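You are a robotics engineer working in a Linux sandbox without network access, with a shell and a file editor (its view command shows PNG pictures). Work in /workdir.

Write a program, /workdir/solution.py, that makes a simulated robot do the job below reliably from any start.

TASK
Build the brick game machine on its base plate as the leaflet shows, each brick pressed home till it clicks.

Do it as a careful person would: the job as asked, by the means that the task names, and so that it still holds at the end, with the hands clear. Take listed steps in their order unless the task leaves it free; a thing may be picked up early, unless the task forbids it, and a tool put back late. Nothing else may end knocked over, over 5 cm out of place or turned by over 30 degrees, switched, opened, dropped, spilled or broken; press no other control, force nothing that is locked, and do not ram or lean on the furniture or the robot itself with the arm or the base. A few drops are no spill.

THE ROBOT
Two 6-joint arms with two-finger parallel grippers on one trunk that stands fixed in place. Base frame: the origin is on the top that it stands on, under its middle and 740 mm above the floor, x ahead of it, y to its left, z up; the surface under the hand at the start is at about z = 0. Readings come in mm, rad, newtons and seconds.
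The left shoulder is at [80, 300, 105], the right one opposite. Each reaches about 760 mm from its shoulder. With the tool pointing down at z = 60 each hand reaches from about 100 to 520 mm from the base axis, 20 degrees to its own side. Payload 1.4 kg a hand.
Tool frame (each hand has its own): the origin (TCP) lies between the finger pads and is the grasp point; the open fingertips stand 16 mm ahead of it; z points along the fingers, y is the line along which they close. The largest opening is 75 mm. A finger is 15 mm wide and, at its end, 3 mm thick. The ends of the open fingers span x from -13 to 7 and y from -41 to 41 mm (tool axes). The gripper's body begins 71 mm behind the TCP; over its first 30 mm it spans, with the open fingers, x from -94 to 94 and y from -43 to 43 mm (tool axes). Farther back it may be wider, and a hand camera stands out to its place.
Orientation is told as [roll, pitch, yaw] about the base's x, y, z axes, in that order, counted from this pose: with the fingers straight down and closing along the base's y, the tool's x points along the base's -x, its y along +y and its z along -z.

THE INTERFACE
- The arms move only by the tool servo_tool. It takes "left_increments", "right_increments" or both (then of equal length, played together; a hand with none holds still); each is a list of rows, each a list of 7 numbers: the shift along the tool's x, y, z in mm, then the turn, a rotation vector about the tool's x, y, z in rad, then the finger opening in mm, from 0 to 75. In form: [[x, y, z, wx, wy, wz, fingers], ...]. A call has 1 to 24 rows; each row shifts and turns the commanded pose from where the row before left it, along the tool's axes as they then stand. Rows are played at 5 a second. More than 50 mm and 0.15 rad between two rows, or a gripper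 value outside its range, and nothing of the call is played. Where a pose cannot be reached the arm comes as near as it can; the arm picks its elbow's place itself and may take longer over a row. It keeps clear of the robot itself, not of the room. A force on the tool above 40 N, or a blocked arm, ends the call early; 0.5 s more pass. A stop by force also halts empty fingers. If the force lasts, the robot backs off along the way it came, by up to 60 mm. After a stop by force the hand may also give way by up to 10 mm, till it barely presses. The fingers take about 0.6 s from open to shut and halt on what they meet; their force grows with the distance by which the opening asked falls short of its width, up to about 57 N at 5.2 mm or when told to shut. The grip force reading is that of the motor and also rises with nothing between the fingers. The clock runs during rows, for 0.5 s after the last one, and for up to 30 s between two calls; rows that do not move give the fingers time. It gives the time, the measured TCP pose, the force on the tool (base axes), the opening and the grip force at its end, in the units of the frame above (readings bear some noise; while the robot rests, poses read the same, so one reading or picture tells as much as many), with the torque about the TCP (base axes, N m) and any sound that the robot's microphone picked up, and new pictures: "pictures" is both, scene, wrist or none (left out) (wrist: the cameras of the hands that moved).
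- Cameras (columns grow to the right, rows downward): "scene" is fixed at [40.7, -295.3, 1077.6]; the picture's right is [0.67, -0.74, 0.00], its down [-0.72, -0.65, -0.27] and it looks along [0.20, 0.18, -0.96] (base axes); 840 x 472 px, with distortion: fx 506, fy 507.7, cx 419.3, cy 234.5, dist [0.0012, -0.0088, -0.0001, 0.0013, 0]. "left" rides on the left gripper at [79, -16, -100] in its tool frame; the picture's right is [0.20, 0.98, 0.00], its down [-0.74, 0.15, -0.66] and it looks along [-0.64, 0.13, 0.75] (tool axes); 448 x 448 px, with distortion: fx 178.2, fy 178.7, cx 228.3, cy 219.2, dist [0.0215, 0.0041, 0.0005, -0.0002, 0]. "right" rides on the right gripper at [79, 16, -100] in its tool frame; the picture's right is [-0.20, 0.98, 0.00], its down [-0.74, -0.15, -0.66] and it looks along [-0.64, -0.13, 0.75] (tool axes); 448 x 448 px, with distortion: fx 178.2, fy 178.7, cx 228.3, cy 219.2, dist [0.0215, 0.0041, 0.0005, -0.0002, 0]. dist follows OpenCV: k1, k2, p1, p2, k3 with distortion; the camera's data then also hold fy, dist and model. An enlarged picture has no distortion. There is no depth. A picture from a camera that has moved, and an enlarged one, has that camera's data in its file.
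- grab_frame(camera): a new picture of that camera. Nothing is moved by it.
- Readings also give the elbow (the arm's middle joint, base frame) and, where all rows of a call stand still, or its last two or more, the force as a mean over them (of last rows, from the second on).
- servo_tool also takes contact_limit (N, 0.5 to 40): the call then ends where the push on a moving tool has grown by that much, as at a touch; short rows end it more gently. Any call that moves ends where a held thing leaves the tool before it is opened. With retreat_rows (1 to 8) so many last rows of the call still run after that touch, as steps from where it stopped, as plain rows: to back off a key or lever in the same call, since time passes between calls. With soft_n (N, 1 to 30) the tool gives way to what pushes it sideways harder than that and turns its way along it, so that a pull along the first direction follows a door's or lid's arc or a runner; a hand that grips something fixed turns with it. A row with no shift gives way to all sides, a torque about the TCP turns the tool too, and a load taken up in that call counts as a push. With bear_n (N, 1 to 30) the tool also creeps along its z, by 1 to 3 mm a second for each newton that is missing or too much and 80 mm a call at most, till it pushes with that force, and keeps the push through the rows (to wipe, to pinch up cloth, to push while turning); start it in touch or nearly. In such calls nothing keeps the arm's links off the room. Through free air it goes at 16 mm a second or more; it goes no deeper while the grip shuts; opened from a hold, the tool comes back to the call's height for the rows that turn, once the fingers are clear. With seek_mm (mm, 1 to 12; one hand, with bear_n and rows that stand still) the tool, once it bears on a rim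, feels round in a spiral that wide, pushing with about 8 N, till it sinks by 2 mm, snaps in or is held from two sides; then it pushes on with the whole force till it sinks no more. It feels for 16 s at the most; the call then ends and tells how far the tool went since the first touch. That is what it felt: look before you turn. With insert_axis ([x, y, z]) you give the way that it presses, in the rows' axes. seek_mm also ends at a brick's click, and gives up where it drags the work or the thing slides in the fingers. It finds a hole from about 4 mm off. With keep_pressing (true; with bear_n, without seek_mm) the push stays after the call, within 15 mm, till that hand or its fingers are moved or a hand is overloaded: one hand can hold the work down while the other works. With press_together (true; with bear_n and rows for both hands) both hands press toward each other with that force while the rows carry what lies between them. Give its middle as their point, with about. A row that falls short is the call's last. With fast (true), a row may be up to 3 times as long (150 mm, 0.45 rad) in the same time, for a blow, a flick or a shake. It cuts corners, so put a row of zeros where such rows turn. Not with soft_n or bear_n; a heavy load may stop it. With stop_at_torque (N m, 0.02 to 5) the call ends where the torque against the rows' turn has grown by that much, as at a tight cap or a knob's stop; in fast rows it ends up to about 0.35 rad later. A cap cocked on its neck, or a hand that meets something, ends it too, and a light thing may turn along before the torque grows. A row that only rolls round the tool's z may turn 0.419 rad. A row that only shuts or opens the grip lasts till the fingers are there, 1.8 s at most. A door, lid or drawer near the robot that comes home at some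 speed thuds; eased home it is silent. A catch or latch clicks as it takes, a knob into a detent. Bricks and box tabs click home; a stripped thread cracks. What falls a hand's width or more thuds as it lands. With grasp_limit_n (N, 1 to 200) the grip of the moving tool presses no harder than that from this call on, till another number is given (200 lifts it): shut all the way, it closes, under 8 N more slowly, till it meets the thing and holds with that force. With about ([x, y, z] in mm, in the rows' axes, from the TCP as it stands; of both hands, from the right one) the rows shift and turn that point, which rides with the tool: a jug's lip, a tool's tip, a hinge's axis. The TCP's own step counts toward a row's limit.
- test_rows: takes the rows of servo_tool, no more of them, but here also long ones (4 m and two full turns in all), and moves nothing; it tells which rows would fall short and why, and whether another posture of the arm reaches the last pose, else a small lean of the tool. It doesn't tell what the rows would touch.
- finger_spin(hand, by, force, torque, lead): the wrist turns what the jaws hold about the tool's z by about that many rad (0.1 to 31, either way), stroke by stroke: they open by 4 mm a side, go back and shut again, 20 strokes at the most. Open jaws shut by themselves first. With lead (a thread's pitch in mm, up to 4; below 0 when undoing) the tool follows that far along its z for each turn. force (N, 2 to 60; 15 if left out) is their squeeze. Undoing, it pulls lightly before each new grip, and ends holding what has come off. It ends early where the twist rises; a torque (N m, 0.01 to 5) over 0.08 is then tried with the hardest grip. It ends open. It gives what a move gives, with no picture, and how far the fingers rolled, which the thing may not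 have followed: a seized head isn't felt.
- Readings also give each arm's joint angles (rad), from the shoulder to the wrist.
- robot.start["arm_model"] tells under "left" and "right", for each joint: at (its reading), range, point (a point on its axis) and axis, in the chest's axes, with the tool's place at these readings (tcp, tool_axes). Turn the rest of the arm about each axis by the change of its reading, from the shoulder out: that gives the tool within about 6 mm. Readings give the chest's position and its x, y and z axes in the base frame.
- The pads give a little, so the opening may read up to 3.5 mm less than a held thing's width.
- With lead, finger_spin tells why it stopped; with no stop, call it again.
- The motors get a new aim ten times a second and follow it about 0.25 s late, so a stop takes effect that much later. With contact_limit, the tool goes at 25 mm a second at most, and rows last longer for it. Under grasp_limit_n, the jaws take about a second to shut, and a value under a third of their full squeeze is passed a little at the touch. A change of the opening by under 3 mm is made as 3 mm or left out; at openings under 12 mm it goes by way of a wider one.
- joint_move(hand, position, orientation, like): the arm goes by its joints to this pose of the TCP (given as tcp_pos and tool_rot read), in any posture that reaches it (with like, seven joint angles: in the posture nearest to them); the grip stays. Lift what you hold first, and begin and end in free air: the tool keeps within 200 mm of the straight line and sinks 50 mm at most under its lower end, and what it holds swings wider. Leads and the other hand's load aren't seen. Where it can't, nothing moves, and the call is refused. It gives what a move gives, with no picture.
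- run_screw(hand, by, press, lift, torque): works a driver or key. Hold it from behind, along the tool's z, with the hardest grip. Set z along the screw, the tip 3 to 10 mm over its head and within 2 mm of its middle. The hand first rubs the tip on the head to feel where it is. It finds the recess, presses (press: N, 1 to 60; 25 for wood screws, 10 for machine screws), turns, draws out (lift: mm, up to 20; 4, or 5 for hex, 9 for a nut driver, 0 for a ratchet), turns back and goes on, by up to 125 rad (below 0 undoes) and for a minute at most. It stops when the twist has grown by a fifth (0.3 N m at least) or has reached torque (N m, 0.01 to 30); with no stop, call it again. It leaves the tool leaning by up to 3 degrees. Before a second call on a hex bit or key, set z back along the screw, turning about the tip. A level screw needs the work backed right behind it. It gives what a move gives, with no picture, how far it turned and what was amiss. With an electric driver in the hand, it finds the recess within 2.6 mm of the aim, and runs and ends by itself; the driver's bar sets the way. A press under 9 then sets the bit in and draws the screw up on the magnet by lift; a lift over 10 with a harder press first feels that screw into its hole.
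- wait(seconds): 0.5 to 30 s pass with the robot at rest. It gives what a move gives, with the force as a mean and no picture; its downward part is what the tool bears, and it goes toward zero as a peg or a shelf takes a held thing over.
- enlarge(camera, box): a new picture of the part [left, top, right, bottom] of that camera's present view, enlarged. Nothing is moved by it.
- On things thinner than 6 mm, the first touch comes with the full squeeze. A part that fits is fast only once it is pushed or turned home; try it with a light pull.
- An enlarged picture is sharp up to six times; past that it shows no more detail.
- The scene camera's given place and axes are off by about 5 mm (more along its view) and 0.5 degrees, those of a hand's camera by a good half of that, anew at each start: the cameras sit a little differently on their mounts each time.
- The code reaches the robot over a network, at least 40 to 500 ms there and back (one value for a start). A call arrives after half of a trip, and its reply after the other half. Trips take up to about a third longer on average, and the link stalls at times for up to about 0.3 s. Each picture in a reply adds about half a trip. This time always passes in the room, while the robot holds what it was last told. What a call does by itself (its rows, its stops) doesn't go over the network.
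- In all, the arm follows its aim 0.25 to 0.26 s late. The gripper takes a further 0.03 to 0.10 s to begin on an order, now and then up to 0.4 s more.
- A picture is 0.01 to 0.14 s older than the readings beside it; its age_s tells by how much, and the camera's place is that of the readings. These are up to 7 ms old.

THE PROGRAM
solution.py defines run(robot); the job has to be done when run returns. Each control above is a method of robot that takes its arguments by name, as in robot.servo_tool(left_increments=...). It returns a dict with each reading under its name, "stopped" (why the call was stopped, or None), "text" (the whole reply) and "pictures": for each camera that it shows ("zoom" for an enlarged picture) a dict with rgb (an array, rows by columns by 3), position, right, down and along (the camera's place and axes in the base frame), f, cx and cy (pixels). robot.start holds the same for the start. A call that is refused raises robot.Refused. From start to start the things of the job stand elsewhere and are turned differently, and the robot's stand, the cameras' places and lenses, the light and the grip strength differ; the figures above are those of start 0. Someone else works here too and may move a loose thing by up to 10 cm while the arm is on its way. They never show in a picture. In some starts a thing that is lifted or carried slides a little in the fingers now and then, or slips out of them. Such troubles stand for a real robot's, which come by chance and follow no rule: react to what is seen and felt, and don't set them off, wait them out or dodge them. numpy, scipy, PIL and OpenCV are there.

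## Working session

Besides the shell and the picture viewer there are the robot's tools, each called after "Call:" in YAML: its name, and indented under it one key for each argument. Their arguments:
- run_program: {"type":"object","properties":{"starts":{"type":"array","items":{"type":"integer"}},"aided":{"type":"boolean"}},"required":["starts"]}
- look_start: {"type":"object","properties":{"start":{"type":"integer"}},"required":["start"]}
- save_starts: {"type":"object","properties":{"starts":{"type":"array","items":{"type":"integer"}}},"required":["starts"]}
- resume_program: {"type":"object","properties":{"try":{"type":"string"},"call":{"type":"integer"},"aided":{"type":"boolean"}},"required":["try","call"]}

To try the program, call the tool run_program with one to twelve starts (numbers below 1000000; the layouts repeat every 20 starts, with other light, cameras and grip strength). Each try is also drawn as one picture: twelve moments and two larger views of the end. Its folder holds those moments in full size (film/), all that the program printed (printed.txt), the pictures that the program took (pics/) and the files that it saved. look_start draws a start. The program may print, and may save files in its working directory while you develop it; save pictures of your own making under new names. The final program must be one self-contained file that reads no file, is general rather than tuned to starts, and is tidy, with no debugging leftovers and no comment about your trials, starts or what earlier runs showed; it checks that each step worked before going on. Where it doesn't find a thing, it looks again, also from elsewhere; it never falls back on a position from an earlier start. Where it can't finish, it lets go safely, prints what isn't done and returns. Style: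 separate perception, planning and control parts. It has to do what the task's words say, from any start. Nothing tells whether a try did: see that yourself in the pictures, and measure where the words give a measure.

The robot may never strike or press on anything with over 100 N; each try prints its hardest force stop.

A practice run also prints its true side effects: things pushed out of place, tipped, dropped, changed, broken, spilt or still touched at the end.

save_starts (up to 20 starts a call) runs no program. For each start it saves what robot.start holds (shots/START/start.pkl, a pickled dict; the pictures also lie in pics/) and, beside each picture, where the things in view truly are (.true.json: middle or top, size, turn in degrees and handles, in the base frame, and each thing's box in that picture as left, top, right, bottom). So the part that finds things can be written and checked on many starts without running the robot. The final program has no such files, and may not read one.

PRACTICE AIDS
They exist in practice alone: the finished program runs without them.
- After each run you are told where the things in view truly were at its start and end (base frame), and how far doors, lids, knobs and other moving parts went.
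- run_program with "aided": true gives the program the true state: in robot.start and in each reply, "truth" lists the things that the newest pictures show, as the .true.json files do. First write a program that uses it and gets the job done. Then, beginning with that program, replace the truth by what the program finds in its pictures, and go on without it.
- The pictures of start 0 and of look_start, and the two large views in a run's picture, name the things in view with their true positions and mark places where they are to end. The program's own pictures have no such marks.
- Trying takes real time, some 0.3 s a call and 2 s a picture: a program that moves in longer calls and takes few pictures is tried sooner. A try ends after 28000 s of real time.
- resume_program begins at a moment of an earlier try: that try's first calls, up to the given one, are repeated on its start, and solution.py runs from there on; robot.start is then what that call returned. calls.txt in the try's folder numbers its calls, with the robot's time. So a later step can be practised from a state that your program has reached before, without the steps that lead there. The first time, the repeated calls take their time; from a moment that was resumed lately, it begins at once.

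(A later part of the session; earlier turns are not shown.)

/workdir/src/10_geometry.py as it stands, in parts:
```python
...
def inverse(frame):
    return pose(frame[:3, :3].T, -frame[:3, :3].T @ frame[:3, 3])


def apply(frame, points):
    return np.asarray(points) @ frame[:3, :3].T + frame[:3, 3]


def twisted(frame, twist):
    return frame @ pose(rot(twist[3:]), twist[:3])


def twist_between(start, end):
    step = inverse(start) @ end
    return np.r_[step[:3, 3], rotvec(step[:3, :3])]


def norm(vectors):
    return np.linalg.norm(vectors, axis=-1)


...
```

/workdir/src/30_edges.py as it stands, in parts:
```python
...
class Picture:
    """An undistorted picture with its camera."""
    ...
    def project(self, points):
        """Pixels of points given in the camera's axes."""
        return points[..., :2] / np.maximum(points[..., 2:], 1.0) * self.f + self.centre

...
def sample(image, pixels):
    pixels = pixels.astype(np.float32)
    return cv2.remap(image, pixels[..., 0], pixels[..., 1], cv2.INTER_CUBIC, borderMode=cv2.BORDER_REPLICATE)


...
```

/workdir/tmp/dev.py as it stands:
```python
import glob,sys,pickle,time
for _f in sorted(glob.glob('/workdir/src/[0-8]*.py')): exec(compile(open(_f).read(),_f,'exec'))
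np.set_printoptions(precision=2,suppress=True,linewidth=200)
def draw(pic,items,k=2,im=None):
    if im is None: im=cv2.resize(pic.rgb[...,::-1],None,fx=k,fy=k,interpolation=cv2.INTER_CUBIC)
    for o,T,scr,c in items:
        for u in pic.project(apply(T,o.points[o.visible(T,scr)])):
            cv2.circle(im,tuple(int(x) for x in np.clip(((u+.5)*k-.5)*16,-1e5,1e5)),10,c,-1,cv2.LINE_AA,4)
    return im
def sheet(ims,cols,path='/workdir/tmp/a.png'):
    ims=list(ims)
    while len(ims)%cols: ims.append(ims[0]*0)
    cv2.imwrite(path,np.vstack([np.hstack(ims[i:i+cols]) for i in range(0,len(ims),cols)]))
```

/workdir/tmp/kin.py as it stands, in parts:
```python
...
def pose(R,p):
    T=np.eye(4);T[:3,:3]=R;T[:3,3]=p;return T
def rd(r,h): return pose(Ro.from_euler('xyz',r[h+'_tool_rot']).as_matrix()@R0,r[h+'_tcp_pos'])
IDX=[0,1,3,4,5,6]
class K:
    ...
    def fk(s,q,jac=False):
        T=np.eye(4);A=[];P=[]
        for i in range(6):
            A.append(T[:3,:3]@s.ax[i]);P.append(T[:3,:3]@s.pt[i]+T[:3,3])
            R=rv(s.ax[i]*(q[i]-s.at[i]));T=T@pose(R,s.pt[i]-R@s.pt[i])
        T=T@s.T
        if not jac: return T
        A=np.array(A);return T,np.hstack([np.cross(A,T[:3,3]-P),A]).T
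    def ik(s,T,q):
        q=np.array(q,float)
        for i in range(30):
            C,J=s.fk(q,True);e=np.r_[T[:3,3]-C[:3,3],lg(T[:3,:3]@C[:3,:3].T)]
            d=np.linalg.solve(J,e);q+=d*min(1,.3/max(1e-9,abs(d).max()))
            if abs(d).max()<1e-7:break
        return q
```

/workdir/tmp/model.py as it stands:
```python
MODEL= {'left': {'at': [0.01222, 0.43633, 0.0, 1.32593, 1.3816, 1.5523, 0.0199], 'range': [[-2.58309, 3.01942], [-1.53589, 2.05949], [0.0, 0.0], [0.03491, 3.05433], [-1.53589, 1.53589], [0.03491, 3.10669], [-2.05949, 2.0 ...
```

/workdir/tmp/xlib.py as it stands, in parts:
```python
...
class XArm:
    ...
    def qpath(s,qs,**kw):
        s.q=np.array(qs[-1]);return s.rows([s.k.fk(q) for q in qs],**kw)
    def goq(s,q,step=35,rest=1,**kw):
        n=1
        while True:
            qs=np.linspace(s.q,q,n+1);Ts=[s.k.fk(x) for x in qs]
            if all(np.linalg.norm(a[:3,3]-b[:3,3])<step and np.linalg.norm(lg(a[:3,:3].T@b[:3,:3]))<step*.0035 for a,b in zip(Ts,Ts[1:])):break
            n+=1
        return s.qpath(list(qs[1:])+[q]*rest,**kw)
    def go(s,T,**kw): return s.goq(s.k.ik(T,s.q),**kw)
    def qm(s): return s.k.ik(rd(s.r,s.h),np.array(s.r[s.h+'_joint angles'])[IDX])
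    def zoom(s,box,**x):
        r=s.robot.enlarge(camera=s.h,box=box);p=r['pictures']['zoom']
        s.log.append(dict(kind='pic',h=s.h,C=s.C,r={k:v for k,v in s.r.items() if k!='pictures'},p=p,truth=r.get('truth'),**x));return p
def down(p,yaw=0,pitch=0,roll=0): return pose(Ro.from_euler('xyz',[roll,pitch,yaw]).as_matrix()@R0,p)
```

```bash
cd /workdir; cat > tmp/t2.py <<'EOF'
exec(open('/workdir/tmp/dev.py').read())
sys.path.insert(0,'tmp');import kin;from model import MODEL
for s in (18,16):
    A=pickle.load(open(f'tmp/cal{s}.pkl','rb'))
    for h in ('right','left'):
        L=[e for e in A if e['kind']=='pic' and e['h']==h];k=kin.K(MODEL[h])
        Cs=[Picture(e['p']).frame for e in L];Ts=[kin.rd(e['r'],h) for e in L]
        Ms=[inverse(T)@C for T,C in zip(Ts,Cs)];M=twisted(Ms[0],np.mean([twist_between(Ms[0],m) for m in Ms],0))
        if s==18:print('mount',M.round(4).tolist(),np.std([twist_between(M,m) for m in Ms],0)*[1,1,1,1e3,1e3,1e3])
        qs=np.array([k.ik(C@inverse(M),np.array(e['r'][h+'_joint angles'])[kin.IDX]) for C,e in zip(Cs,L)])
        print('q-qread',np.mean(qs-[np.array(e['r'][h+'_joint angles'])[kin.IDX] for e in L],0)*1e3,np.std(qs-[np.array(e['r'][h+'_joint angles'])[kin.IDX] for e in L],0)*1e3)
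        lag=np.array([k.ik(e['C'],q)-q for e,q in zip(L,qs)]);sg=np.clip(lag/[.006,.018,.015,.015,.012,.012],-1,1)
        def grav(q):
            T,J=k.fk(q,True);d=T[:3,:3]@[-44,0,-130];return -(J[2]+np.cross(J[3:].T,d)[:,2])/300
        gs=np.array([grav(q) for q in qs])
        def res(x,use):
            out=[]
            W=twisted(L[0]['W0'],[x[12],x[13],0,0,0,x[14]/1e3])
            for e,q,a,g in zip(L,qs,sg,gs):
                C=twisted(k.fk(q+x[:6]/1e3+a*x[15:21]/1e3+g*x[21:27]/1e3+np.tanh(g*30)*x[27:33]/1e3)@M,x[6:12]*[1,1,1,1e-3,1e-3,1e-3])
                d=twist_between(e['F'],inverse(C)@W);out.append(np.r_[W[:3,:3]@d[:3],W[:3,:3]@d[3:]*200])
            return np.r_[np.ravel(out),.5*x/np.r_[[40]*6,[2.5]*3,[5]*3,.4,.4,6,[10*use[0]+1e-3]*6,[10*use[1]+1e-3]*6,[10*use[2]+1e-3]*6]]
        for use in ((0,0,0),(1,0,0),(1,1,1)):
            r=least_squares(res,np.zeros(33),args=(use,));x=r.x
            print(s,h,use,'rms',r.fun[:-33].reshape(-1,6).std(0),'off',x[:6].round(),'cam',x[6:12].round(1))
        print('     play',x[15:21].round(1),'flex',x[21:27].round(1),'gplay',x[27:33].round(1))
EOF
python3 tmp/t2.py
```

```text
mount [[-0.2021, -0.7383, -0.6435, 79.5248], [0.9794, -0.1523, -0.1329, 16.2562], [0.0001, -0.6571, 0.7538, -100.3321], [0.0, 0.0, 0.0, 1.0]] [0.57 0.16 0.38 2.   2.91 3.65]
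q-qread [ 0.05 -0.33  0.45 -0.6   0.16  0.32] [0.63 0.84 1.35 2.5  1.84 4.1 ]
18 right (0, 0, 0) rms [0.93 0.72 1.2  0.77 0.61 0.86] off [-16.   2.  20.  -2. -17.  17.] cam [ 3.8 -0.9  0.4  6.  -0.1 -2.2]
18 right (1, 0, 0) rms [0.54 0.54 1.09 0.48 0.48 0.46] off [-16.   8.   7.   6. -17.  14.] cam [ 3.8 -1.6  1.1  5.6  0.1 -2.2]
18 right (1, 1, 1) rms [0.58 0.5  0.95 0.51 0.53 0.48] off [-16. -10.   3.   4. -17.  14.] cam [ 4.  -1.4  1.   5.2 -0.4 -2.7]
     play [-2.9 -0.2  0.9 -2.1 -2.1 -0.9] flex [-0.  14.3  9.3 -1.2 -0.1  0. ] gplay [ 0.  -0.7  0.2  0.  -1.6  0.1]
mount [[0.2033, -0.7387, -0.6426, 77.6326], [0.9791, 0.1531, 0.1337, -16.2379], [-0.0004, -0.6564, 0.7544, -99.7788], [0.0, 0.0, 0.0, 1.0]] [0.67 0.25 0.39 2.48 2.17 4.19]
q-qread [ 0.32 -0.11 -0.18  0.24  1.18 -0.16] [0.58 1.01 1.9  2.82 2.08 4.47]
18 left (0, 0, 0) rms [1.03 0.9  0.59 0.74 0.71 0.82] off [  1.   0.  21. -11.  24.  -2.] cam [ 0.4  1.4 -3.9  3.9 -0.2 -0.3]
18 left (1, 0, 0) rms [0.48 0.53 0.57 0.58 0.45 0.35] off [ 2.  5. 11. -6. 25.  2.] cam [ 1.   1.2 -3.3  4.4 -0.6 -1.1]
18 left (1, 1, 1) rms [0.47 0.44 0.51 0.58 0.46 0.35] off [ 2. -2. -4. -3. 25.  2.] cam [ 1.   0.5 -2.4  4.3 -0.5 -1.1]
     play [-2.8 -1.8 -2.  -3.2 -1.5 -2. ] flex [-0.   4.6 14.5  2.7  0.3  0. ] gplay [ 0.  -0.1 -0.3  1.4  0.8  0.3]
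q-qread [ 0.26  0.04 -0.35  0.01  0.26  0.18] [0.64 0.66 1.26 1.15 1.91 2.53]
16 right (0, 0, 0) rms [0.65 0.79 0.54 0.79 0.73 0.74] off [ 21.  -4.  14. -27.  31.  -6.] cam [ 3.7  2.  -0.1  2.3 -0.7 -3.1]
16 right (1, 0, 0) rms [0.38 0.36 0.49 0.57 0.69 0.21] off [ 21.  -1.   5. -21.  31.  -6.] cam [ 3.6  1.2  0.6  1.7 -0.6 -3. ]
16 right (1, 1, 1) rms [0.33 0.3  0.39 0.6  0.69 0.21] off [ 22. -12.   6. -20.  31.  -5.] cam [ 3.6  1.   1.   1.4 -0.9 -3.2]
     play [-2.5 -0.7  0.3 -2.1 -1.8 -1.5] flex [-0.  10.  -0.9 -6.9 -0.9 -0. ] gplay [ 0.  -0.8  0.4  2.1  0.9  0.1]
q-qread [-0.01  0.1  -0.41  0.36 -0.25 -0.12] [0.56 0.52 1.41 2.76 1.78 2.22]
16 left (0, 0, 0) rms [0.76 0.72 0.55 0.75 0.61 0.4 ] off [ 23.  -5.  26. -54.  30. -52.] cam [ -0.2   0.9 -13.3   1.6  -0.6   1.1]
16 left (1, 0, 0) rms [0.63 0.38 0.48 0.56 0.31 0.31] off [ 24.  -1.  15. -46.  28. -54.] cam [ -0.2   0.2 -12.   -0.8  -1.3   0.5]
16 left (1, 1, 1) rms [0.54 0.32 0.5  0.48 0.35 0.32] off [ 26.   1.   2. -47.  29. -50.] cam [  0.1   0.6 -11.6  -0.5  -0.6   0.8]
     play [-1.9 -1.3 -0.8 -1.8 -2.  -0.9] flex [-0.   0.1 12.3 -1.5 -0.9  0. ] gplay [-0.   0.   0.1  2.4 -1.7  0.2]
```

```bash
cd /workdir; sed -e "s/qs=np.array(\[k.ik(C@inverse(M),/qs=np.array([k.ik(kin.rd(e['r'],h),/" tmp/t2.py > tmp/t3.py; python3 tmp/t3.py | grep -v mount
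cat > tmp/x.py <<'EOF'
def run(robot):
    L=[];rng=np.random.default_rng(1)
    S=robot.start['pictures']['scene'];Rs=np.array([S['right'],S['down'],S['along']])
    for h in ('left','right'):
        a=XArm(robot,h,L);q0=a.q.copy()
        a.go(down([250,100 if h=='left' else -560,100],0))
        for w in (75,55,30,14,0):
            a.w=w;a.goq(a.q,rest=4);print(w,a.r[h+'_gripper_width'])
            a.zoom([128,130,328,330],tag='own',w=w)
        a.w=75
        if h=='left':a.goq(q0)
    off=np.array([-16,2,20,-2,-17,17])/1e3
    P=np.array([300,-560,130.]);d=P-S['position'];d/=np.linalg.norm(d);z=np.array([0,0,-1.]);z-=d*(z@d);z/=np.linalg.norm(z)
    for name,R in (('x',np.array([-d,np.cross(z,-d),z]).T),('y',np.array([np.cross(d,z),d,z]).T)):
        q=a.k.ik(pose(R,P),q0)-off;print(q)
        for w in (30,):
            a.w=w;a.goq(q)
            for i in range(4): a.goq(a.q+.7*(q-a.qm()))
            c=Rs@(P-z*20-S['position']);u=c[:2]/c[2]*S['f']+[S['cx'],S['cy']]
            for k in (1,3):
                p=robot.enlarge(camera='scene',box=[int(x) for x in (u[0]-70*k,u[1]-40*k-30*(k-1),min(840,u[0]+70*k),u[1]+40*k-30*(k-1))])['pictures']['zoom']
                L.append(dict(kind='side',name=name,p=p,T=a.k.fk(a.qm()+off),w=w))
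    pickle.dump(L,open('log.pkl','wb'))
EOF
cat tmp/kin.py tmp/model.py tmp/xlib.py tmp/x.py > solution.py
```

```text
q-qread [ 0.02  0.   -0.04  0.11 -0.03  0.15] [0.66 0.87 1.17 1.16 0.74 0.77]
18 right (0, 0, 0) rms [0.83 0.79 1.19 0.71 0.53 0.95] off [-17.   3.   8.   8. -17.  15.] cam [ 3.8 -2.7  2.1  6.7 -0.1 -2.3]
18 right (1, 0, 0) rms [0.59 0.64 1.1  0.61 0.44 0.6 ] off [-16.   8.   0.  12. -17.  14.] cam [ 3.8 -2.8  2.4  6.4 -0.1 -2.3]
18 right (1, 1, 1) rms [0.68 0.61 0.95 0.58 0.44 0.61] off [-16. -12.   1.   7. -17.  14.] cam [ 4.  -2.2  1.7  6.2 -0.7 -2.9]
     play [-2.6 -0.1  1.4 -0.8 -1.3  3.1] flex [ 0.  15.8  6.3 -2.2 -0.4  0. ] gplay [-0.  -0.8  0.1 -0.8 -2.9  0.1]
q-qread [ 0.13 -0.11 -0.13  0.06  0.14 -0.35] [0.78 0.96 1.33 1.07 0.99 1.  ]
18 left (0, 0, 0) rms [1.04 0.94 0.73 0.64 0.53 0.59] off [ 1.  1.  8.  0. 25. -4.] cam [ 0.5 -0.4 -1.9  4.6 -0.8 -0.9]
18 left (1, 0, 0) rms [0.67 0.57 0.66 0.58 0.5  0.41] off [ 2.  5.  7. -2. 26. -0.] cam [ 1.   0.7 -2.4  4.7 -1.  -1.5]
18 left (1, 1, 1) rms [0.66 0.44 0.59 0.58 0.52 0.41] off [ 2. -5. -5.  0. 26. -0.] cam [ 0.9  0.2 -1.8  4.4 -0.8 -1.3]
     play [-3.1 -2.5 -2.6 -1.7 -0.3  1.8] flex [-0.   7.4 13.2 -2.5 -1.   0. ] gplay [-0.  -0.3 -0.3  1.8  0.3  0.3]
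q-qread [ 0.22 -0.02 -0.25 -0.29  0.24  0.18] [0.86 1.   1.41 0.93 0.76 0.94]
16 right (0, 0, 0) rms [0.7  0.87 0.53 0.8  0.74 0.56] off [ 21.  -5.   9. -22.  31.  -6.] cam [ 3.7  1.2  0.6  2.2 -0.8 -3.1]
16 right (1, 0, 0) rms [0.5  0.4  0.48 0.65 0.75 0.28] off [ 21.  -1.   5. -21.  31.  -6.] cam [ 3.6  1.3  0.6  1.7 -0.6 -3. ]
16 right (1, 1, 1) rms [0.47 0.35 0.39 0.67 0.74 0.29] off [ 22. -12.  10. -22.  31.  -5.] cam [ 3.6  1.4  0.6  1.5 -1.  -3.3]
     play [-3.  -0.4  0.6 -1.5 -1.   1.1] flex [ 0.   9.8 -3.8 -9.5 -1.4  0. ] gplay [ 0.  -0.8  0.6  2.2 -0.1  0.1]
q-qread [ 0.   -0.13 -0.05  0.09 -0.42 -0.01] [0.58 0.99 1.5  1.35 0.89 0.92]
16 left (0, 0, 0) rms [0.81 0.73 0.67 0.71 0.49 0.34] off [ 23.  -5.  18. -44.  31. -54.] cam [ -0.2  -0.7 -12.1   2.2  -1.4   0.4]
16 left (1, 0, 0) rms [0.65 0.42 0.57 0.61 0.46 0.4 ] off [ 24.  -1.  13. -43.  30. -54.] cam [ -0.3  -0.2 -11.8   0.8  -2.1  -0.2]
16 left (1, 1, 1) rms [0.61 0.42 0.56 0.55 0.47 0.41] off [ 25.  -0.  -2. -43.  30. -51.] cam [ -0.1   0.1 -11.7   1.1  -1.6   0. ]
     play [-2.1 -1.6 -0.7 -0.5 -0.9  1.4] flex [-0.   0.5 15.  -0.2 -1.1  0. ] gplay [-0.  -0.  -0.1  1.  -1.6  0.2]
```

Call:
run_program:
  starts: [18]
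  aided: true

```text
start 18: the program ran to its end; ended at 47 s after 37 calls; force stops 1, the hardest at 59 N; side effects: none; picture: runs/007_start18/film.png
truly, at the start (base frame, mm): grey base plate middle [272.0, -10.0, 14.0], turned 105.0 degrees; purple two-by-four brick middle [268.0, 194.0, 21.0], turned 41.0 degrees; purple two-by-four brick middle [423.0, 291.0, 21.0], turned -172.0 degrees; black two-by-two brick middle [348.0, 171.0, 21.0], turned 120.0 degrees; purple two-by-four brick middle [341.0, 287.0, 21.0], turned 113.0 degrees; purple one-by-two brick middle [250.0, -364.0, 21.0], turned -106.0 degrees; purple one-by-two brick middle [61.0, -126.0, 12.0], turned -17.0 degrees; purple two-by-four brick middle [431.0, 169.0, 21.0], turned -170.0 degrees; purple two-by-four brick middle [313.0, 376.0, 20.0], turned -69.0 degrees; purple one-by-four brick middle [184.0, -303.0, 21.0], turned 110.0 degrees; teal two-by-four sloped brick middle [312.0, -354.0, 21.0], turned 139.0 degrees; black two-by-four building plate middle [435.0, -291.0, 14.0], turned -22.0 degrees; teal two-by-four brick middle [277.0, -189.0, 21.0], turned -50.0 degrees; purple one-by-four brick middle [189.0, 137.0, 21.0], turned 83.0 degrees; yellow two-by-four brick middle [356.0, -200.0, 21.0], turned -38.0 degrees; beige project board middle [325.0, -29.0, 5.0], turned -90.0 degrees
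truly, at the end (base frame, mm): grey base plate middle [272.0, -10.0, 14.0], turned 105.0 degrees; purple two-by-four brick middle [268.0, 194.0, 21.0], turned 41.0 degrees; purple two-by-four brick middle [423.0, 291.0, 21.0], turned -172.0 degrees; black two-by-two brick middle [348.0, 171.0, 21.0], turned 120.0 degrees; purple two-by-four brick middle [341.0, 287.0, 21.0], turned 113.0 degrees; purple one-by-two brick middle [250.0, -364.0, 21.0], turned -106.0 degrees; purple one-by-two brick middle [61.0, -126.0, 12.0], turned -17.0 degrees; purple two-by-four brick middle [431.0, 169.0, 21.0], turned -170.0 degrees; purple two-by-four brick middle [313.0, 376.0, 20.0], turned -69.0 degrees; purple one-by-four brick middle [184.0, -303.0, 21.0], turned 110.0 degrees; teal two-by-four sloped brick middle [312.0, -354.0, 21.0], turned 139.0 degrees; black two-by-four building plate middle [435.0, -291.0, 14.0], turned -22.0 degrees; teal two-by-four brick middle [277.0, -189.0, 21.0], turned -50.0 degrees; purple one-by-four brick middle [189.0, 137.0, 21.0], turned 83.0 degrees; yellow two-by-four brick middle [356.0, -200.0, 21.0], turned -38.0 degrees; beige project board middle [325.0, -29.0, 5.0], turned -90.0 degrees
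75 74.9
55 55.0
30 30.0
14 13.9
0 0.0
75 74.9
55 55.0
30 30.0
14 13.9
0 0.0
[-0.56361073  0.70025616  1.00071021  1.74164176  1.93435122 -0.81288461]
[-0.7002558   0.76534765  0.8053537   1.82169331  1.97426632  0.61792044]
STOP stopped in row 14 (right hand): the arm was blocked; the commanded pose is now the measured one
STOP stopped in row 4 (right hand): the force on the tool passed its limit at 59 N (the readings are from after the stop); the commanded pose is now the measured one
```

```bash
cd /workdir; cat > tmp/v.py <<'EOF'
exec(open('/workdir/tmp/dev.py').read())
L=pickle.load(open('runs/007_start18/log.pkl','rb'))
sheet([e['p']['rgb'][:470,:820,::-1] if e['p']['rgb'].shape[1]>=820 else cv2.resize(e['p']['rgb'][...,::-1],(820,470)) for e in L if e['kind']=='side'],2)
sheet([cv2.resize(e['p']['rgb'][...,::-1],(340,340)) for e in L if e['kind']=='pic'],5,'tmp/b.png')
for e in L[-14:]:
    if e['kind']=='move':print(e['C'][:3,3],e['r']['right_tcp_pos'],e['r']['right_contact_force'],e['r']['right_joint angles'])
EOF
python3 tmp/v.py
```

```text
[ 305.98 -560.78  135.37] [282.1, -561.1, 118.9] [-7.3, 4.9, -3.4] [-0.677, 0.503, 0.0, 1.281, 1.501, 1.768, -0.819]
[ 324.77 -557.79  146.54] [280.6, -561.3, 119.8] [-7.9, 5.3, -3.6] [-0.677, 0.503, 0.0, 1.281, 1.506, 1.778, -0.819]
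[ 345.46 -551.62  155.85] [281.3, -561.3, 120.0] [-7.9, 4.0, -3.5] [-0.672, 0.506, 0.0, 1.279, 1.508, 1.785, -0.819]
[ 365.76 -542.53  163.55] [282.8, -561.0, 121.3] [-5.2, 2.9, -2.2] [-0.661, 0.506, 0.0, 1.279, 1.508, 1.803, -0.819]
[ 383.37 -531.36  168.23] [282.9, -560.7, 120.1] [-6.9, 3.6, -2.3] [-0.656, 0.513, 0.0, 1.278, 1.511, 1.81, -0.819]
[ 303.95 -560.34  134.86] [247.1, -522.5, 62.0] [-0.8, 2.5, -1.3] [-0.925, 0.382, 0.0, 1.651, 1.237, 1.494, 0.056]
[ 328.2  -560.9   173.63] [253.6, -534.9, 104.1] [4.8, -5.3, 2.9] [-0.81, 0.222, 0.0, 1.656, 1.201, 1.792, 0.344]
[ 313.22 -540.16  151.52] [239.9, -508.3, 84.1] [4.5, -4.3, 1.2] [-0.677, 0.131, 0.0, 1.869, 1.107, 1.99, 0.463]
[ 223.7  -496.52  104.31] [168.9, -466.8, 27.1] [5.7, -0.9, 9.5] [-0.684, -0.012, 0.0, 2.292, 0.916, 2.063, 0.48]
[  35.23 -386.89   28.89] [165.5, -464.5, 26.2] [-3.2, 2.2, 6.6] [-0.691, -0.188, 0.0, 2.428, 0.794, 2.053, 0.469]
```

View /workdir/tmp/a.png

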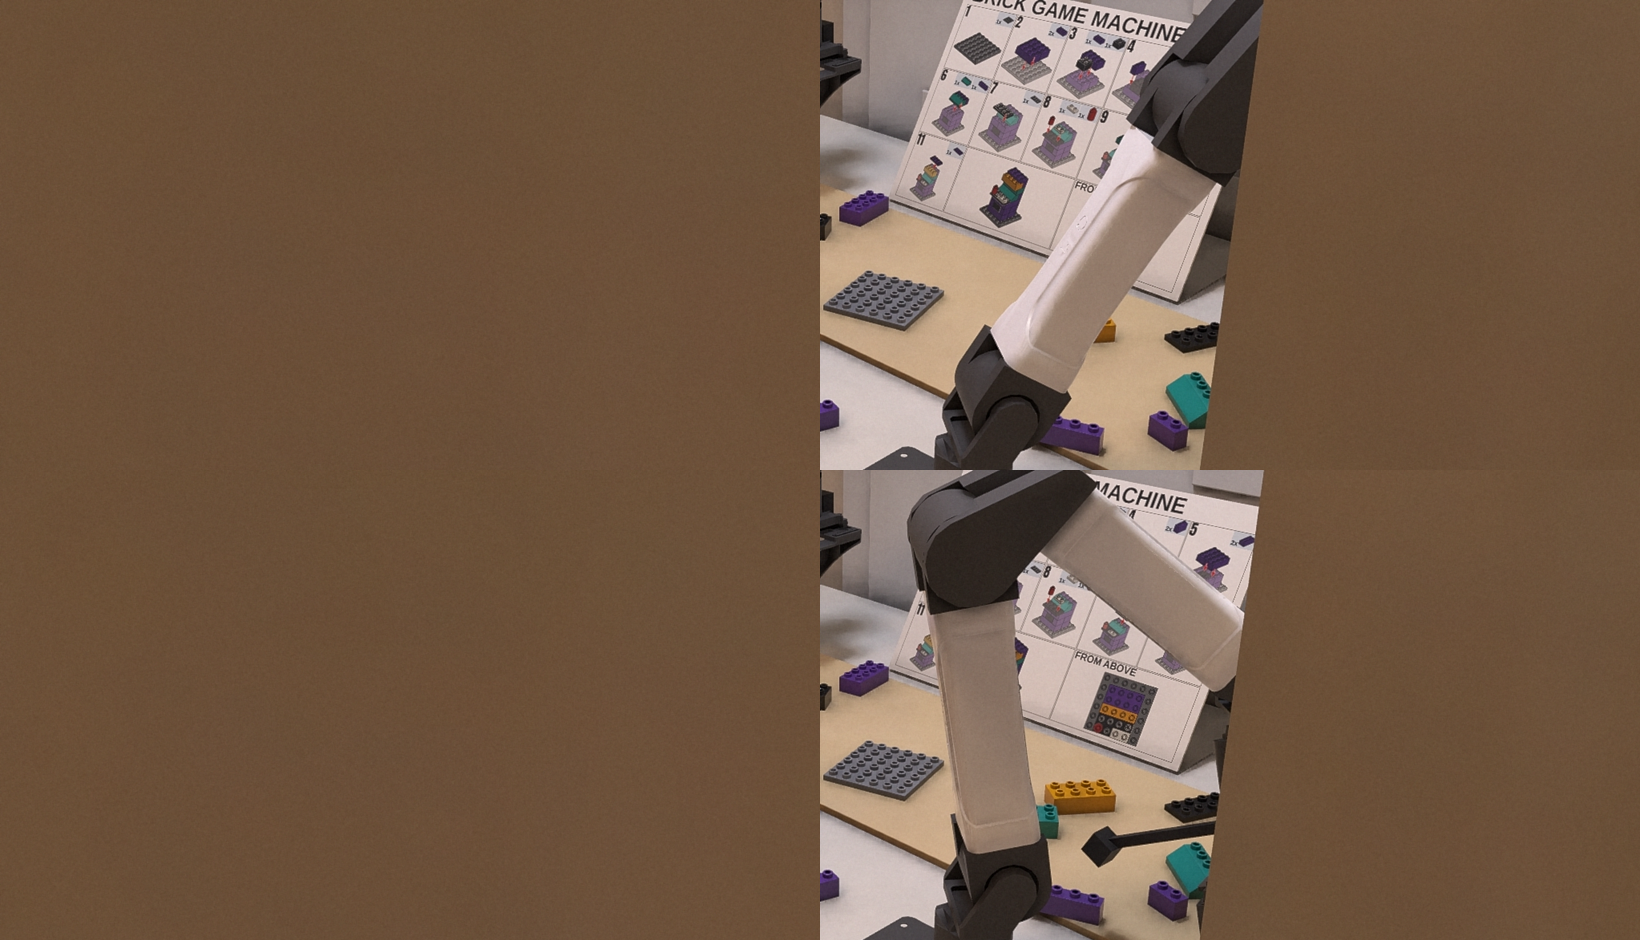

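View /workdir/tmp/b.png

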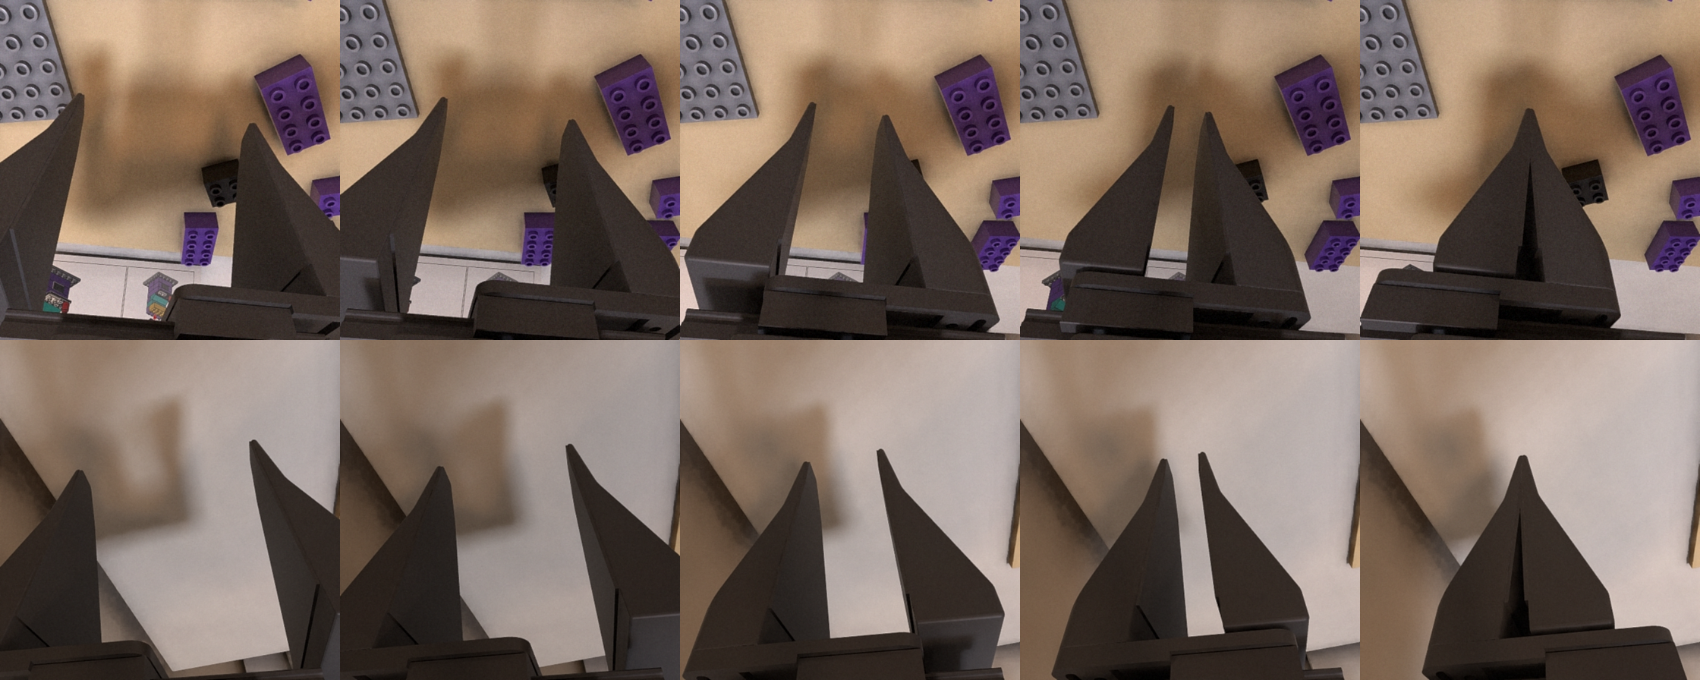

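```bash
cd /workdir
cat > tmp/x.py <<'EOF'
def run(robot):
    L=[];rng=np.random.default_rng(1)
    S=robot.start['pictures']['scene'];Rs=np.array([S['right'],S['down'],S['along']])
    a=XArm(robot,'right',L);q0=a.q.copy()
    P=np.array([420,-220,300.]);d=P-S['position'];d/=np.linalg.norm(d);z=np.array([1,0.2,0.]);z-=d*(z@d);z/=np.linalg.norm(z)
    for name,R in (('x',np.array([d,np.cross(z,d),z]).T),('y',np.array([np.cross(d,z),d,z]).T)):
        q=a.k.ik(pose(R,P),q0);print(q)
        a.w=30;a.goq(q)
        c=Rs@(P-z*40-R[:,0]*20-S['position']);u=c[:2]/c[2]*S['f']+[S['cx'],S['cy']]
        for k in (1,3):
            p=robot.enlarge(camera='scene',box=[int(x) for x in (u[0]-70*k,max(0,u[1]-50*k),min(840,u[0]+70*k),u[1]+50*k)])['pictures']['zoom']
            L.append(dict(kind='side',name=name,p=p,T=a.k.fk(a.qm())))
    a.goq(q0)
    qt=a.k.ik(down([270,-20,90],0,-.25),q0);print(qt)
    D=np.array([8,27,21,22,16,15])/1e3
    def rec(tag,q): L.append(dict(kind='prec',tag=tag,q=q,qm=a.qm(),qr=np.array(a.r['right_joint angles'])[IDX]))
    a.goq(qt)
    s=np.array([1,1,1,-1,1,1])
    for n in (1,4,10):
        for i in range(10):
            q=qt+(rng.normal(size=6)*.004 if i>4 else 0)
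            b=q-s*(D+.03)
            a.qpath([q,b,b]+list(np.linspace(b+s*D*1.5,q+s*D,n+1)[1:]));rec(f'uni{n}',q)
    for per in (1,2):
      for top in (2.,1.4):
        for i in range(10):
            q=qt+(rng.normal(size=6)*.004 if i>4 else 0)
            amp=np.linspace(top,.6,22//per)*(-1)**np.arange(22//per)
            a.qpath([q+x*D*np.array([1,1,-1,1,1,1]) for x in np.repeat(amp,per)]+[q]);rec(f'dith{per}_{top}',q)
    pickle.dump(L,open('log.pkl','wb'))
EOF
cat tmp/kin.py tmp/model.py tmp/xlib.py tmp/x.py > solution.py
```

```text
(no output)
```

Call:
run_program:
  starts: [19]
  aided: true

```text
start 19: the program crashed; ended at 5 s after 3 calls; force stops 0; side effects: none; picture: runs/008_start19/film.png
truly, at the start (base frame, mm): grey base plate middle [366.0, 6.0, 14.0], turned 68.0 degrees; purple two-by-four brick middle [426.0, 350.0, 21.0], turned -15.0 degrees; purple two-by-four brick middle [238.0, 382.0, 21.0], turned 162.0 degrees; black two-by-two brick middle [313.0, 110.0, 21.0], turned 118.0 degrees; purple two-by-four brick middle [500.0, 312.0, 21.0], turned -110.0 degrees; purple one-by-two brick middle [302.0, -390.0, 21.0], turned -2.0 degrees; purple one-by-two brick middle [240.0, 25.0, 21.0], turned 174.0 degrees; purple two-by-four brick middle [508.0, 31.0, 21.0], turned 114.0 degrees; purple two-by-four brick middle [322.0, 204.0, 21.0], turned 92.0 degrees; purple one-by-four brick middle [209.0, -234.0, 12.0], turned -86.0 degrees; teal two-by-four sloped brick middle [319.0, -286.0, 21.0], turned -26.0 degrees; black two-by-four building plate middle [466.0, -260.0, 14.0], turned 15.0 degrees; red round brick middle [114.0, 186.0, 12.0], turned 128.0 degrees; white one-by-two building plate middle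 [170.0, -126.0, 5.0], turned -71.0 degrees; teal two-by-four brick middle [363.0, -165.0, 21.0], turned -78.0 degrees; purple one-by-four brick middle [239.0, 129.0, 21.0], turned -125.0 degrees
truly, at the end (base frame, mm): grey base plate middle [366.0, 6.0, 14.0], turned 68.0 degrees; purple two-by-four brick middle [426.0, 350.0, 21.0], turned -15.0 degrees; purple two-by-four brick middle [238.0, 382.0, 21.0], turned 162.0 degrees; black two-by-two brick middle [313.0, 110.0, 21.0], turned 118.0 degrees; purple two-by-four brick middle [500.0, 312.0, 21.0], turned -110.0 degrees; purple one-by-two brick middle [302.0, -390.0, 21.0], turned -2.0 degrees; purple one-by-two brick middle [240.0, 25.0, 21.0], turned 174.0 degrees; purple two-by-four brick middle [508.0, 31.0, 21.0], turned 114.0 degrees; purple two-by-four brick middle [322.0, 204.0, 21.0], turned 92.0 degrees; purple one-by-four brick middle [209.0, -234.0, 12.0], turned -86.0 degrees; teal two-by-four sloped brick middle [319.0, -286.0, 21.0], turned -26.0 degrees; black two-by-four building plate middle [466.0, -260.0, 14.0], turned 15.0 degrees; red round brick middle [114.0, 186.0, 12.0], turned 128.0 degrees; white one-by-two building plate middle [170.0, -126.0, 5.0], turned -71.0 degrees; teal two-by-four brick middle [363.0, -165.0, 21.0], turned -78.0 degrees; purple one-by-four brick middle [239.0, 129.0, 21.0], turned -125.0 degrees
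[ 0.22724748 -0.55247475  2.60518894 -0.78464256  1.53063038 -0.22461969]
Traceback (most recent call last):
  File "solution.py", line 69, in run
    p=robot.enlarge(camera='scene',box=[int(x) for x in (u[0]-70*k,max(0,u[1]-50*k),min(840,u[0]+70*k),u[1]+50*k)])['pictures']['zoom']
      ~~~~~~~~~~~~~^^^^^^^^^^^^^^^^^^^^^^^^^^^^^^^^^^^^^^^^^^^^^^^^^^^^^^^^^^^^^^^^^^^^^^^^^^^^^^^^^^^^^^^^^^^^^^^^
Refused: 498 is not a number from 0 to 472
```

```bash
cd /workdir; sed -i 's/,u\[1\]+50\*k)\]/,min(472,u[1]+50*k))]/; s/P=np.array(\[420,-220,300.\])/P=np.array([470,-60,300.])/; s/z=np.array(\[1,0.2,0.\])/z=np.array([1,0.58,0.])/' tmp/x.py; cat tmp/kin.py tmp/model.py tmp/xlib.py tmp/x.py > solution.py
```

```text
(no output)
```

Call:
run_program:
  starts: [19]
  aided: true

```text
start 19: the program ran to its end; ended at 308 s after 79 calls; force stops 0; side effects: none; picture: runs/009_start19/film.png
truly, at the start (base frame, mm): grey base plate middle [366.0, 6.0, 14.0], turned 68.0 degrees; purple two-by-four brick middle [426.0, 350.0, 21.0], turned -15.0 degrees; purple two-by-four brick middle [238.0, 382.0, 21.0], turned 162.0 degrees; black two-by-two brick middle [313.0, 110.0, 21.0], turned 118.0 degrees; purple two-by-four brick middle [500.0, 312.0, 21.0], turned -110.0 degrees; purple one-by-two brick middle [302.0, -390.0, 21.0], turned -2.0 degrees; purple one-by-two brick middle [240.0, 25.0, 21.0], turned 174.0 degrees; purple two-by-four brick middle [508.0, 31.0, 21.0], turned 114.0 degrees; purple two-by-four brick middle [322.0, 204.0, 21.0], turned 92.0 degrees; purple one-by-four brick middle [209.0, -234.0, 12.0], turned -86.0 degrees; teal two-by-four sloped brick middle [319.0, -286.0, 21.0], turned -26.0 degrees; black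 two-by-four building plate middle [466.0, -260.0, 14.0], turned 15.0 degrees; red round brick middle [114.0, 186.0, 12.0], turned 128.0 degrees; white one-by-two building plate middle [170.0, -126.0, 5.0], turned -71.0 degrees; teal two-by-four brick middle [363.0, -165.0, 21.0], turned -78.0 degrees; purple one-by-four brick middle [239.0, 129.0, 21.0], turned -125.0 degrees
truly, at the end (base frame, mm): grey base plate middle [366.0, 6.0, 14.0], turned 68.0 degrees; purple two-by-four brick middle [426.0, 350.0, 21.0], turned -15.0 degrees; purple two-by-four brick middle [238.0, 382.0, 21.0], turned 162.0 degrees; black two-by-two brick middle [313.0, 110.0, 21.0], turned 118.0 degrees; purple two-by-four brick middle [500.0, 312.0, 21.0], turned -110.0 degrees; purple one-by-two brick middle [302.0, -390.0, 21.0], turned -2.0 degrees; purple one-by-two brick middle [240.0, 25.0, 21.0], turned 174.0 degrees; purple two-by-four brick middle [508.0, 31.0, 21.0], turned 114.0 degrees; purple two-by-four brick middle [322.0, 204.0, 21.0], turned 92.0 degrees; purple one-by-four brick middle [209.0, -234.0, 12.0], turned -86.0 degrees; teal two-by-four sloped brick middle [319.0, -286.0, 21.0], turned -26.0 degrees; black two-by-four building plate middle [466.0, -260.0, 14.0], turned 15.0 degrees; red round brick middle [114.0, 186.0, 12.0], turned 128.0 degrees; white one-by-two building plate middle [170.0, -126.0, 5.0], turned -71.0 degrees; teal two-by-four brick middle [363.0, -165.0, 21.0], turned -78.0 degrees; purple one-by-four brick middle [239.0, 129.0, 21.0], turned -125.0 degrees
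[ 0.52076806 -0.03727473  2.31821005 -1.07616837  1.50220071 -0.16375466]
[ 0.63332388  0.14328802  2.35374172 -1.29165908  1.60729939 -1.77477937]
[0.92396738 0.26312732 1.64625186 1.0794773  1.76946298 0.90874614]
```

```bash
cd /workdir; cat > tmp/v.py <<'EOF'
exec(open('/workdir/tmp/dev.py').read())
sys.path.insert(0,'tmp');import kin;from model import MODEL
k=kin.K(MODEL['right'])
L=pickle.load(open('runs/009_start19/log.pkl','rb'))
ims=[]
for e in [e for e in L if e['kind']=='side'][::2]:
    p=Picture(e['p']);T=inverse(p.frame)@e['T']
    v,u=np.mgrid[-120:35:.2,-80:80:.2]
    P=np.dstack([0*u,u,v]) if e['name']=='x' else np.dstack([u-30,0*u,v])
    im=sample(p.rgb,p.project(apply(T,P)))[...,::-1];im=(255*(im/255.)**.6).astype(np.uint8).copy()
    im[::50,::2]=(0,160,0);im[::2,::50]=(0,160,0);ims.append(im)
sheet(ims,2)
tags={}
for e in L:
    if e['kind']=='prec': tags.setdefault(e['tag'],[]).append(e)
for t,E in tags.items():
    d=np.array([(e['qm']+e['qr'])/2-e['q'] for e in E]);J=k.fk(E[0]['q'],True)[1]
    print(t,'mean',d.mean(0)*1e3,'sd',d.std(0)*1e3,'xyz mean',J[:3]@d.mean(0),'sd',(d@J[:3].T).std(0))
EOF
python3 tmp/v.py
```

```text
uni1 mean [ 1.05  9.89  5.98  7.69 -5.18 -6.45] sd [5.38 4.03 6.5  5.98 1.76 3.9 ] xyz mean [-3.19 -2.44 -4.9 ] sd [1.98 1.13 1.32]
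uni4 mean [-0.78  3.67 11.29  0.   -1.2  -2.7 ] sd [2.04 3.62 4.18 2.41 1.82 2.04] xyz mean [-1.82 -2.64 -4.16] sd [0.66 0.79 0.82]
uni10 mean [ 1.58  7.48  7.33  0.78 -0.73  1.45] sd [2.08 4.17 3.93 2.7  1.72 2.14] xyz mean [-1.92 -1.35 -4.39] sd [0.57 0.66 1.24]
dith1_2.0 mean [ 3.79 14.27 -1.79  4.09  6.1   4.75] sd [1.63 2.31 3.75 1.43 1.21 2.22] xyz mean [-0.68 -0.21 -4.29] sd [0.72 0.96 1.19]
dith1_1.4 mean [ 0.43 10.34  1.07  3.64  3.02  1.61] sd [1.12 2.1  2.64 2.32 2.57 2.8 ] xyz mean [-0.52 -1.22 -3.73] sd [0.73 0.63 1.13]
dith2_2.0 mean [ 0.08  7.15  1.86  2.24  2.26 -1.64] sd [1.64 3.82 3.93 2.93 1.3  1.65] xyz mean [-0.41 -1.21 -2.87] sd [0.73 0.77 1.08]
dith2_1.4 mean [-0.33  8.84 -2.54  2.6   4.42 -1.23] sd [1.44 3.78 3.26 2.11 1.22 1.15] xyz mean [ 0.64 -0.64 -2.29] sd [0.86 0.78 1.13]
```

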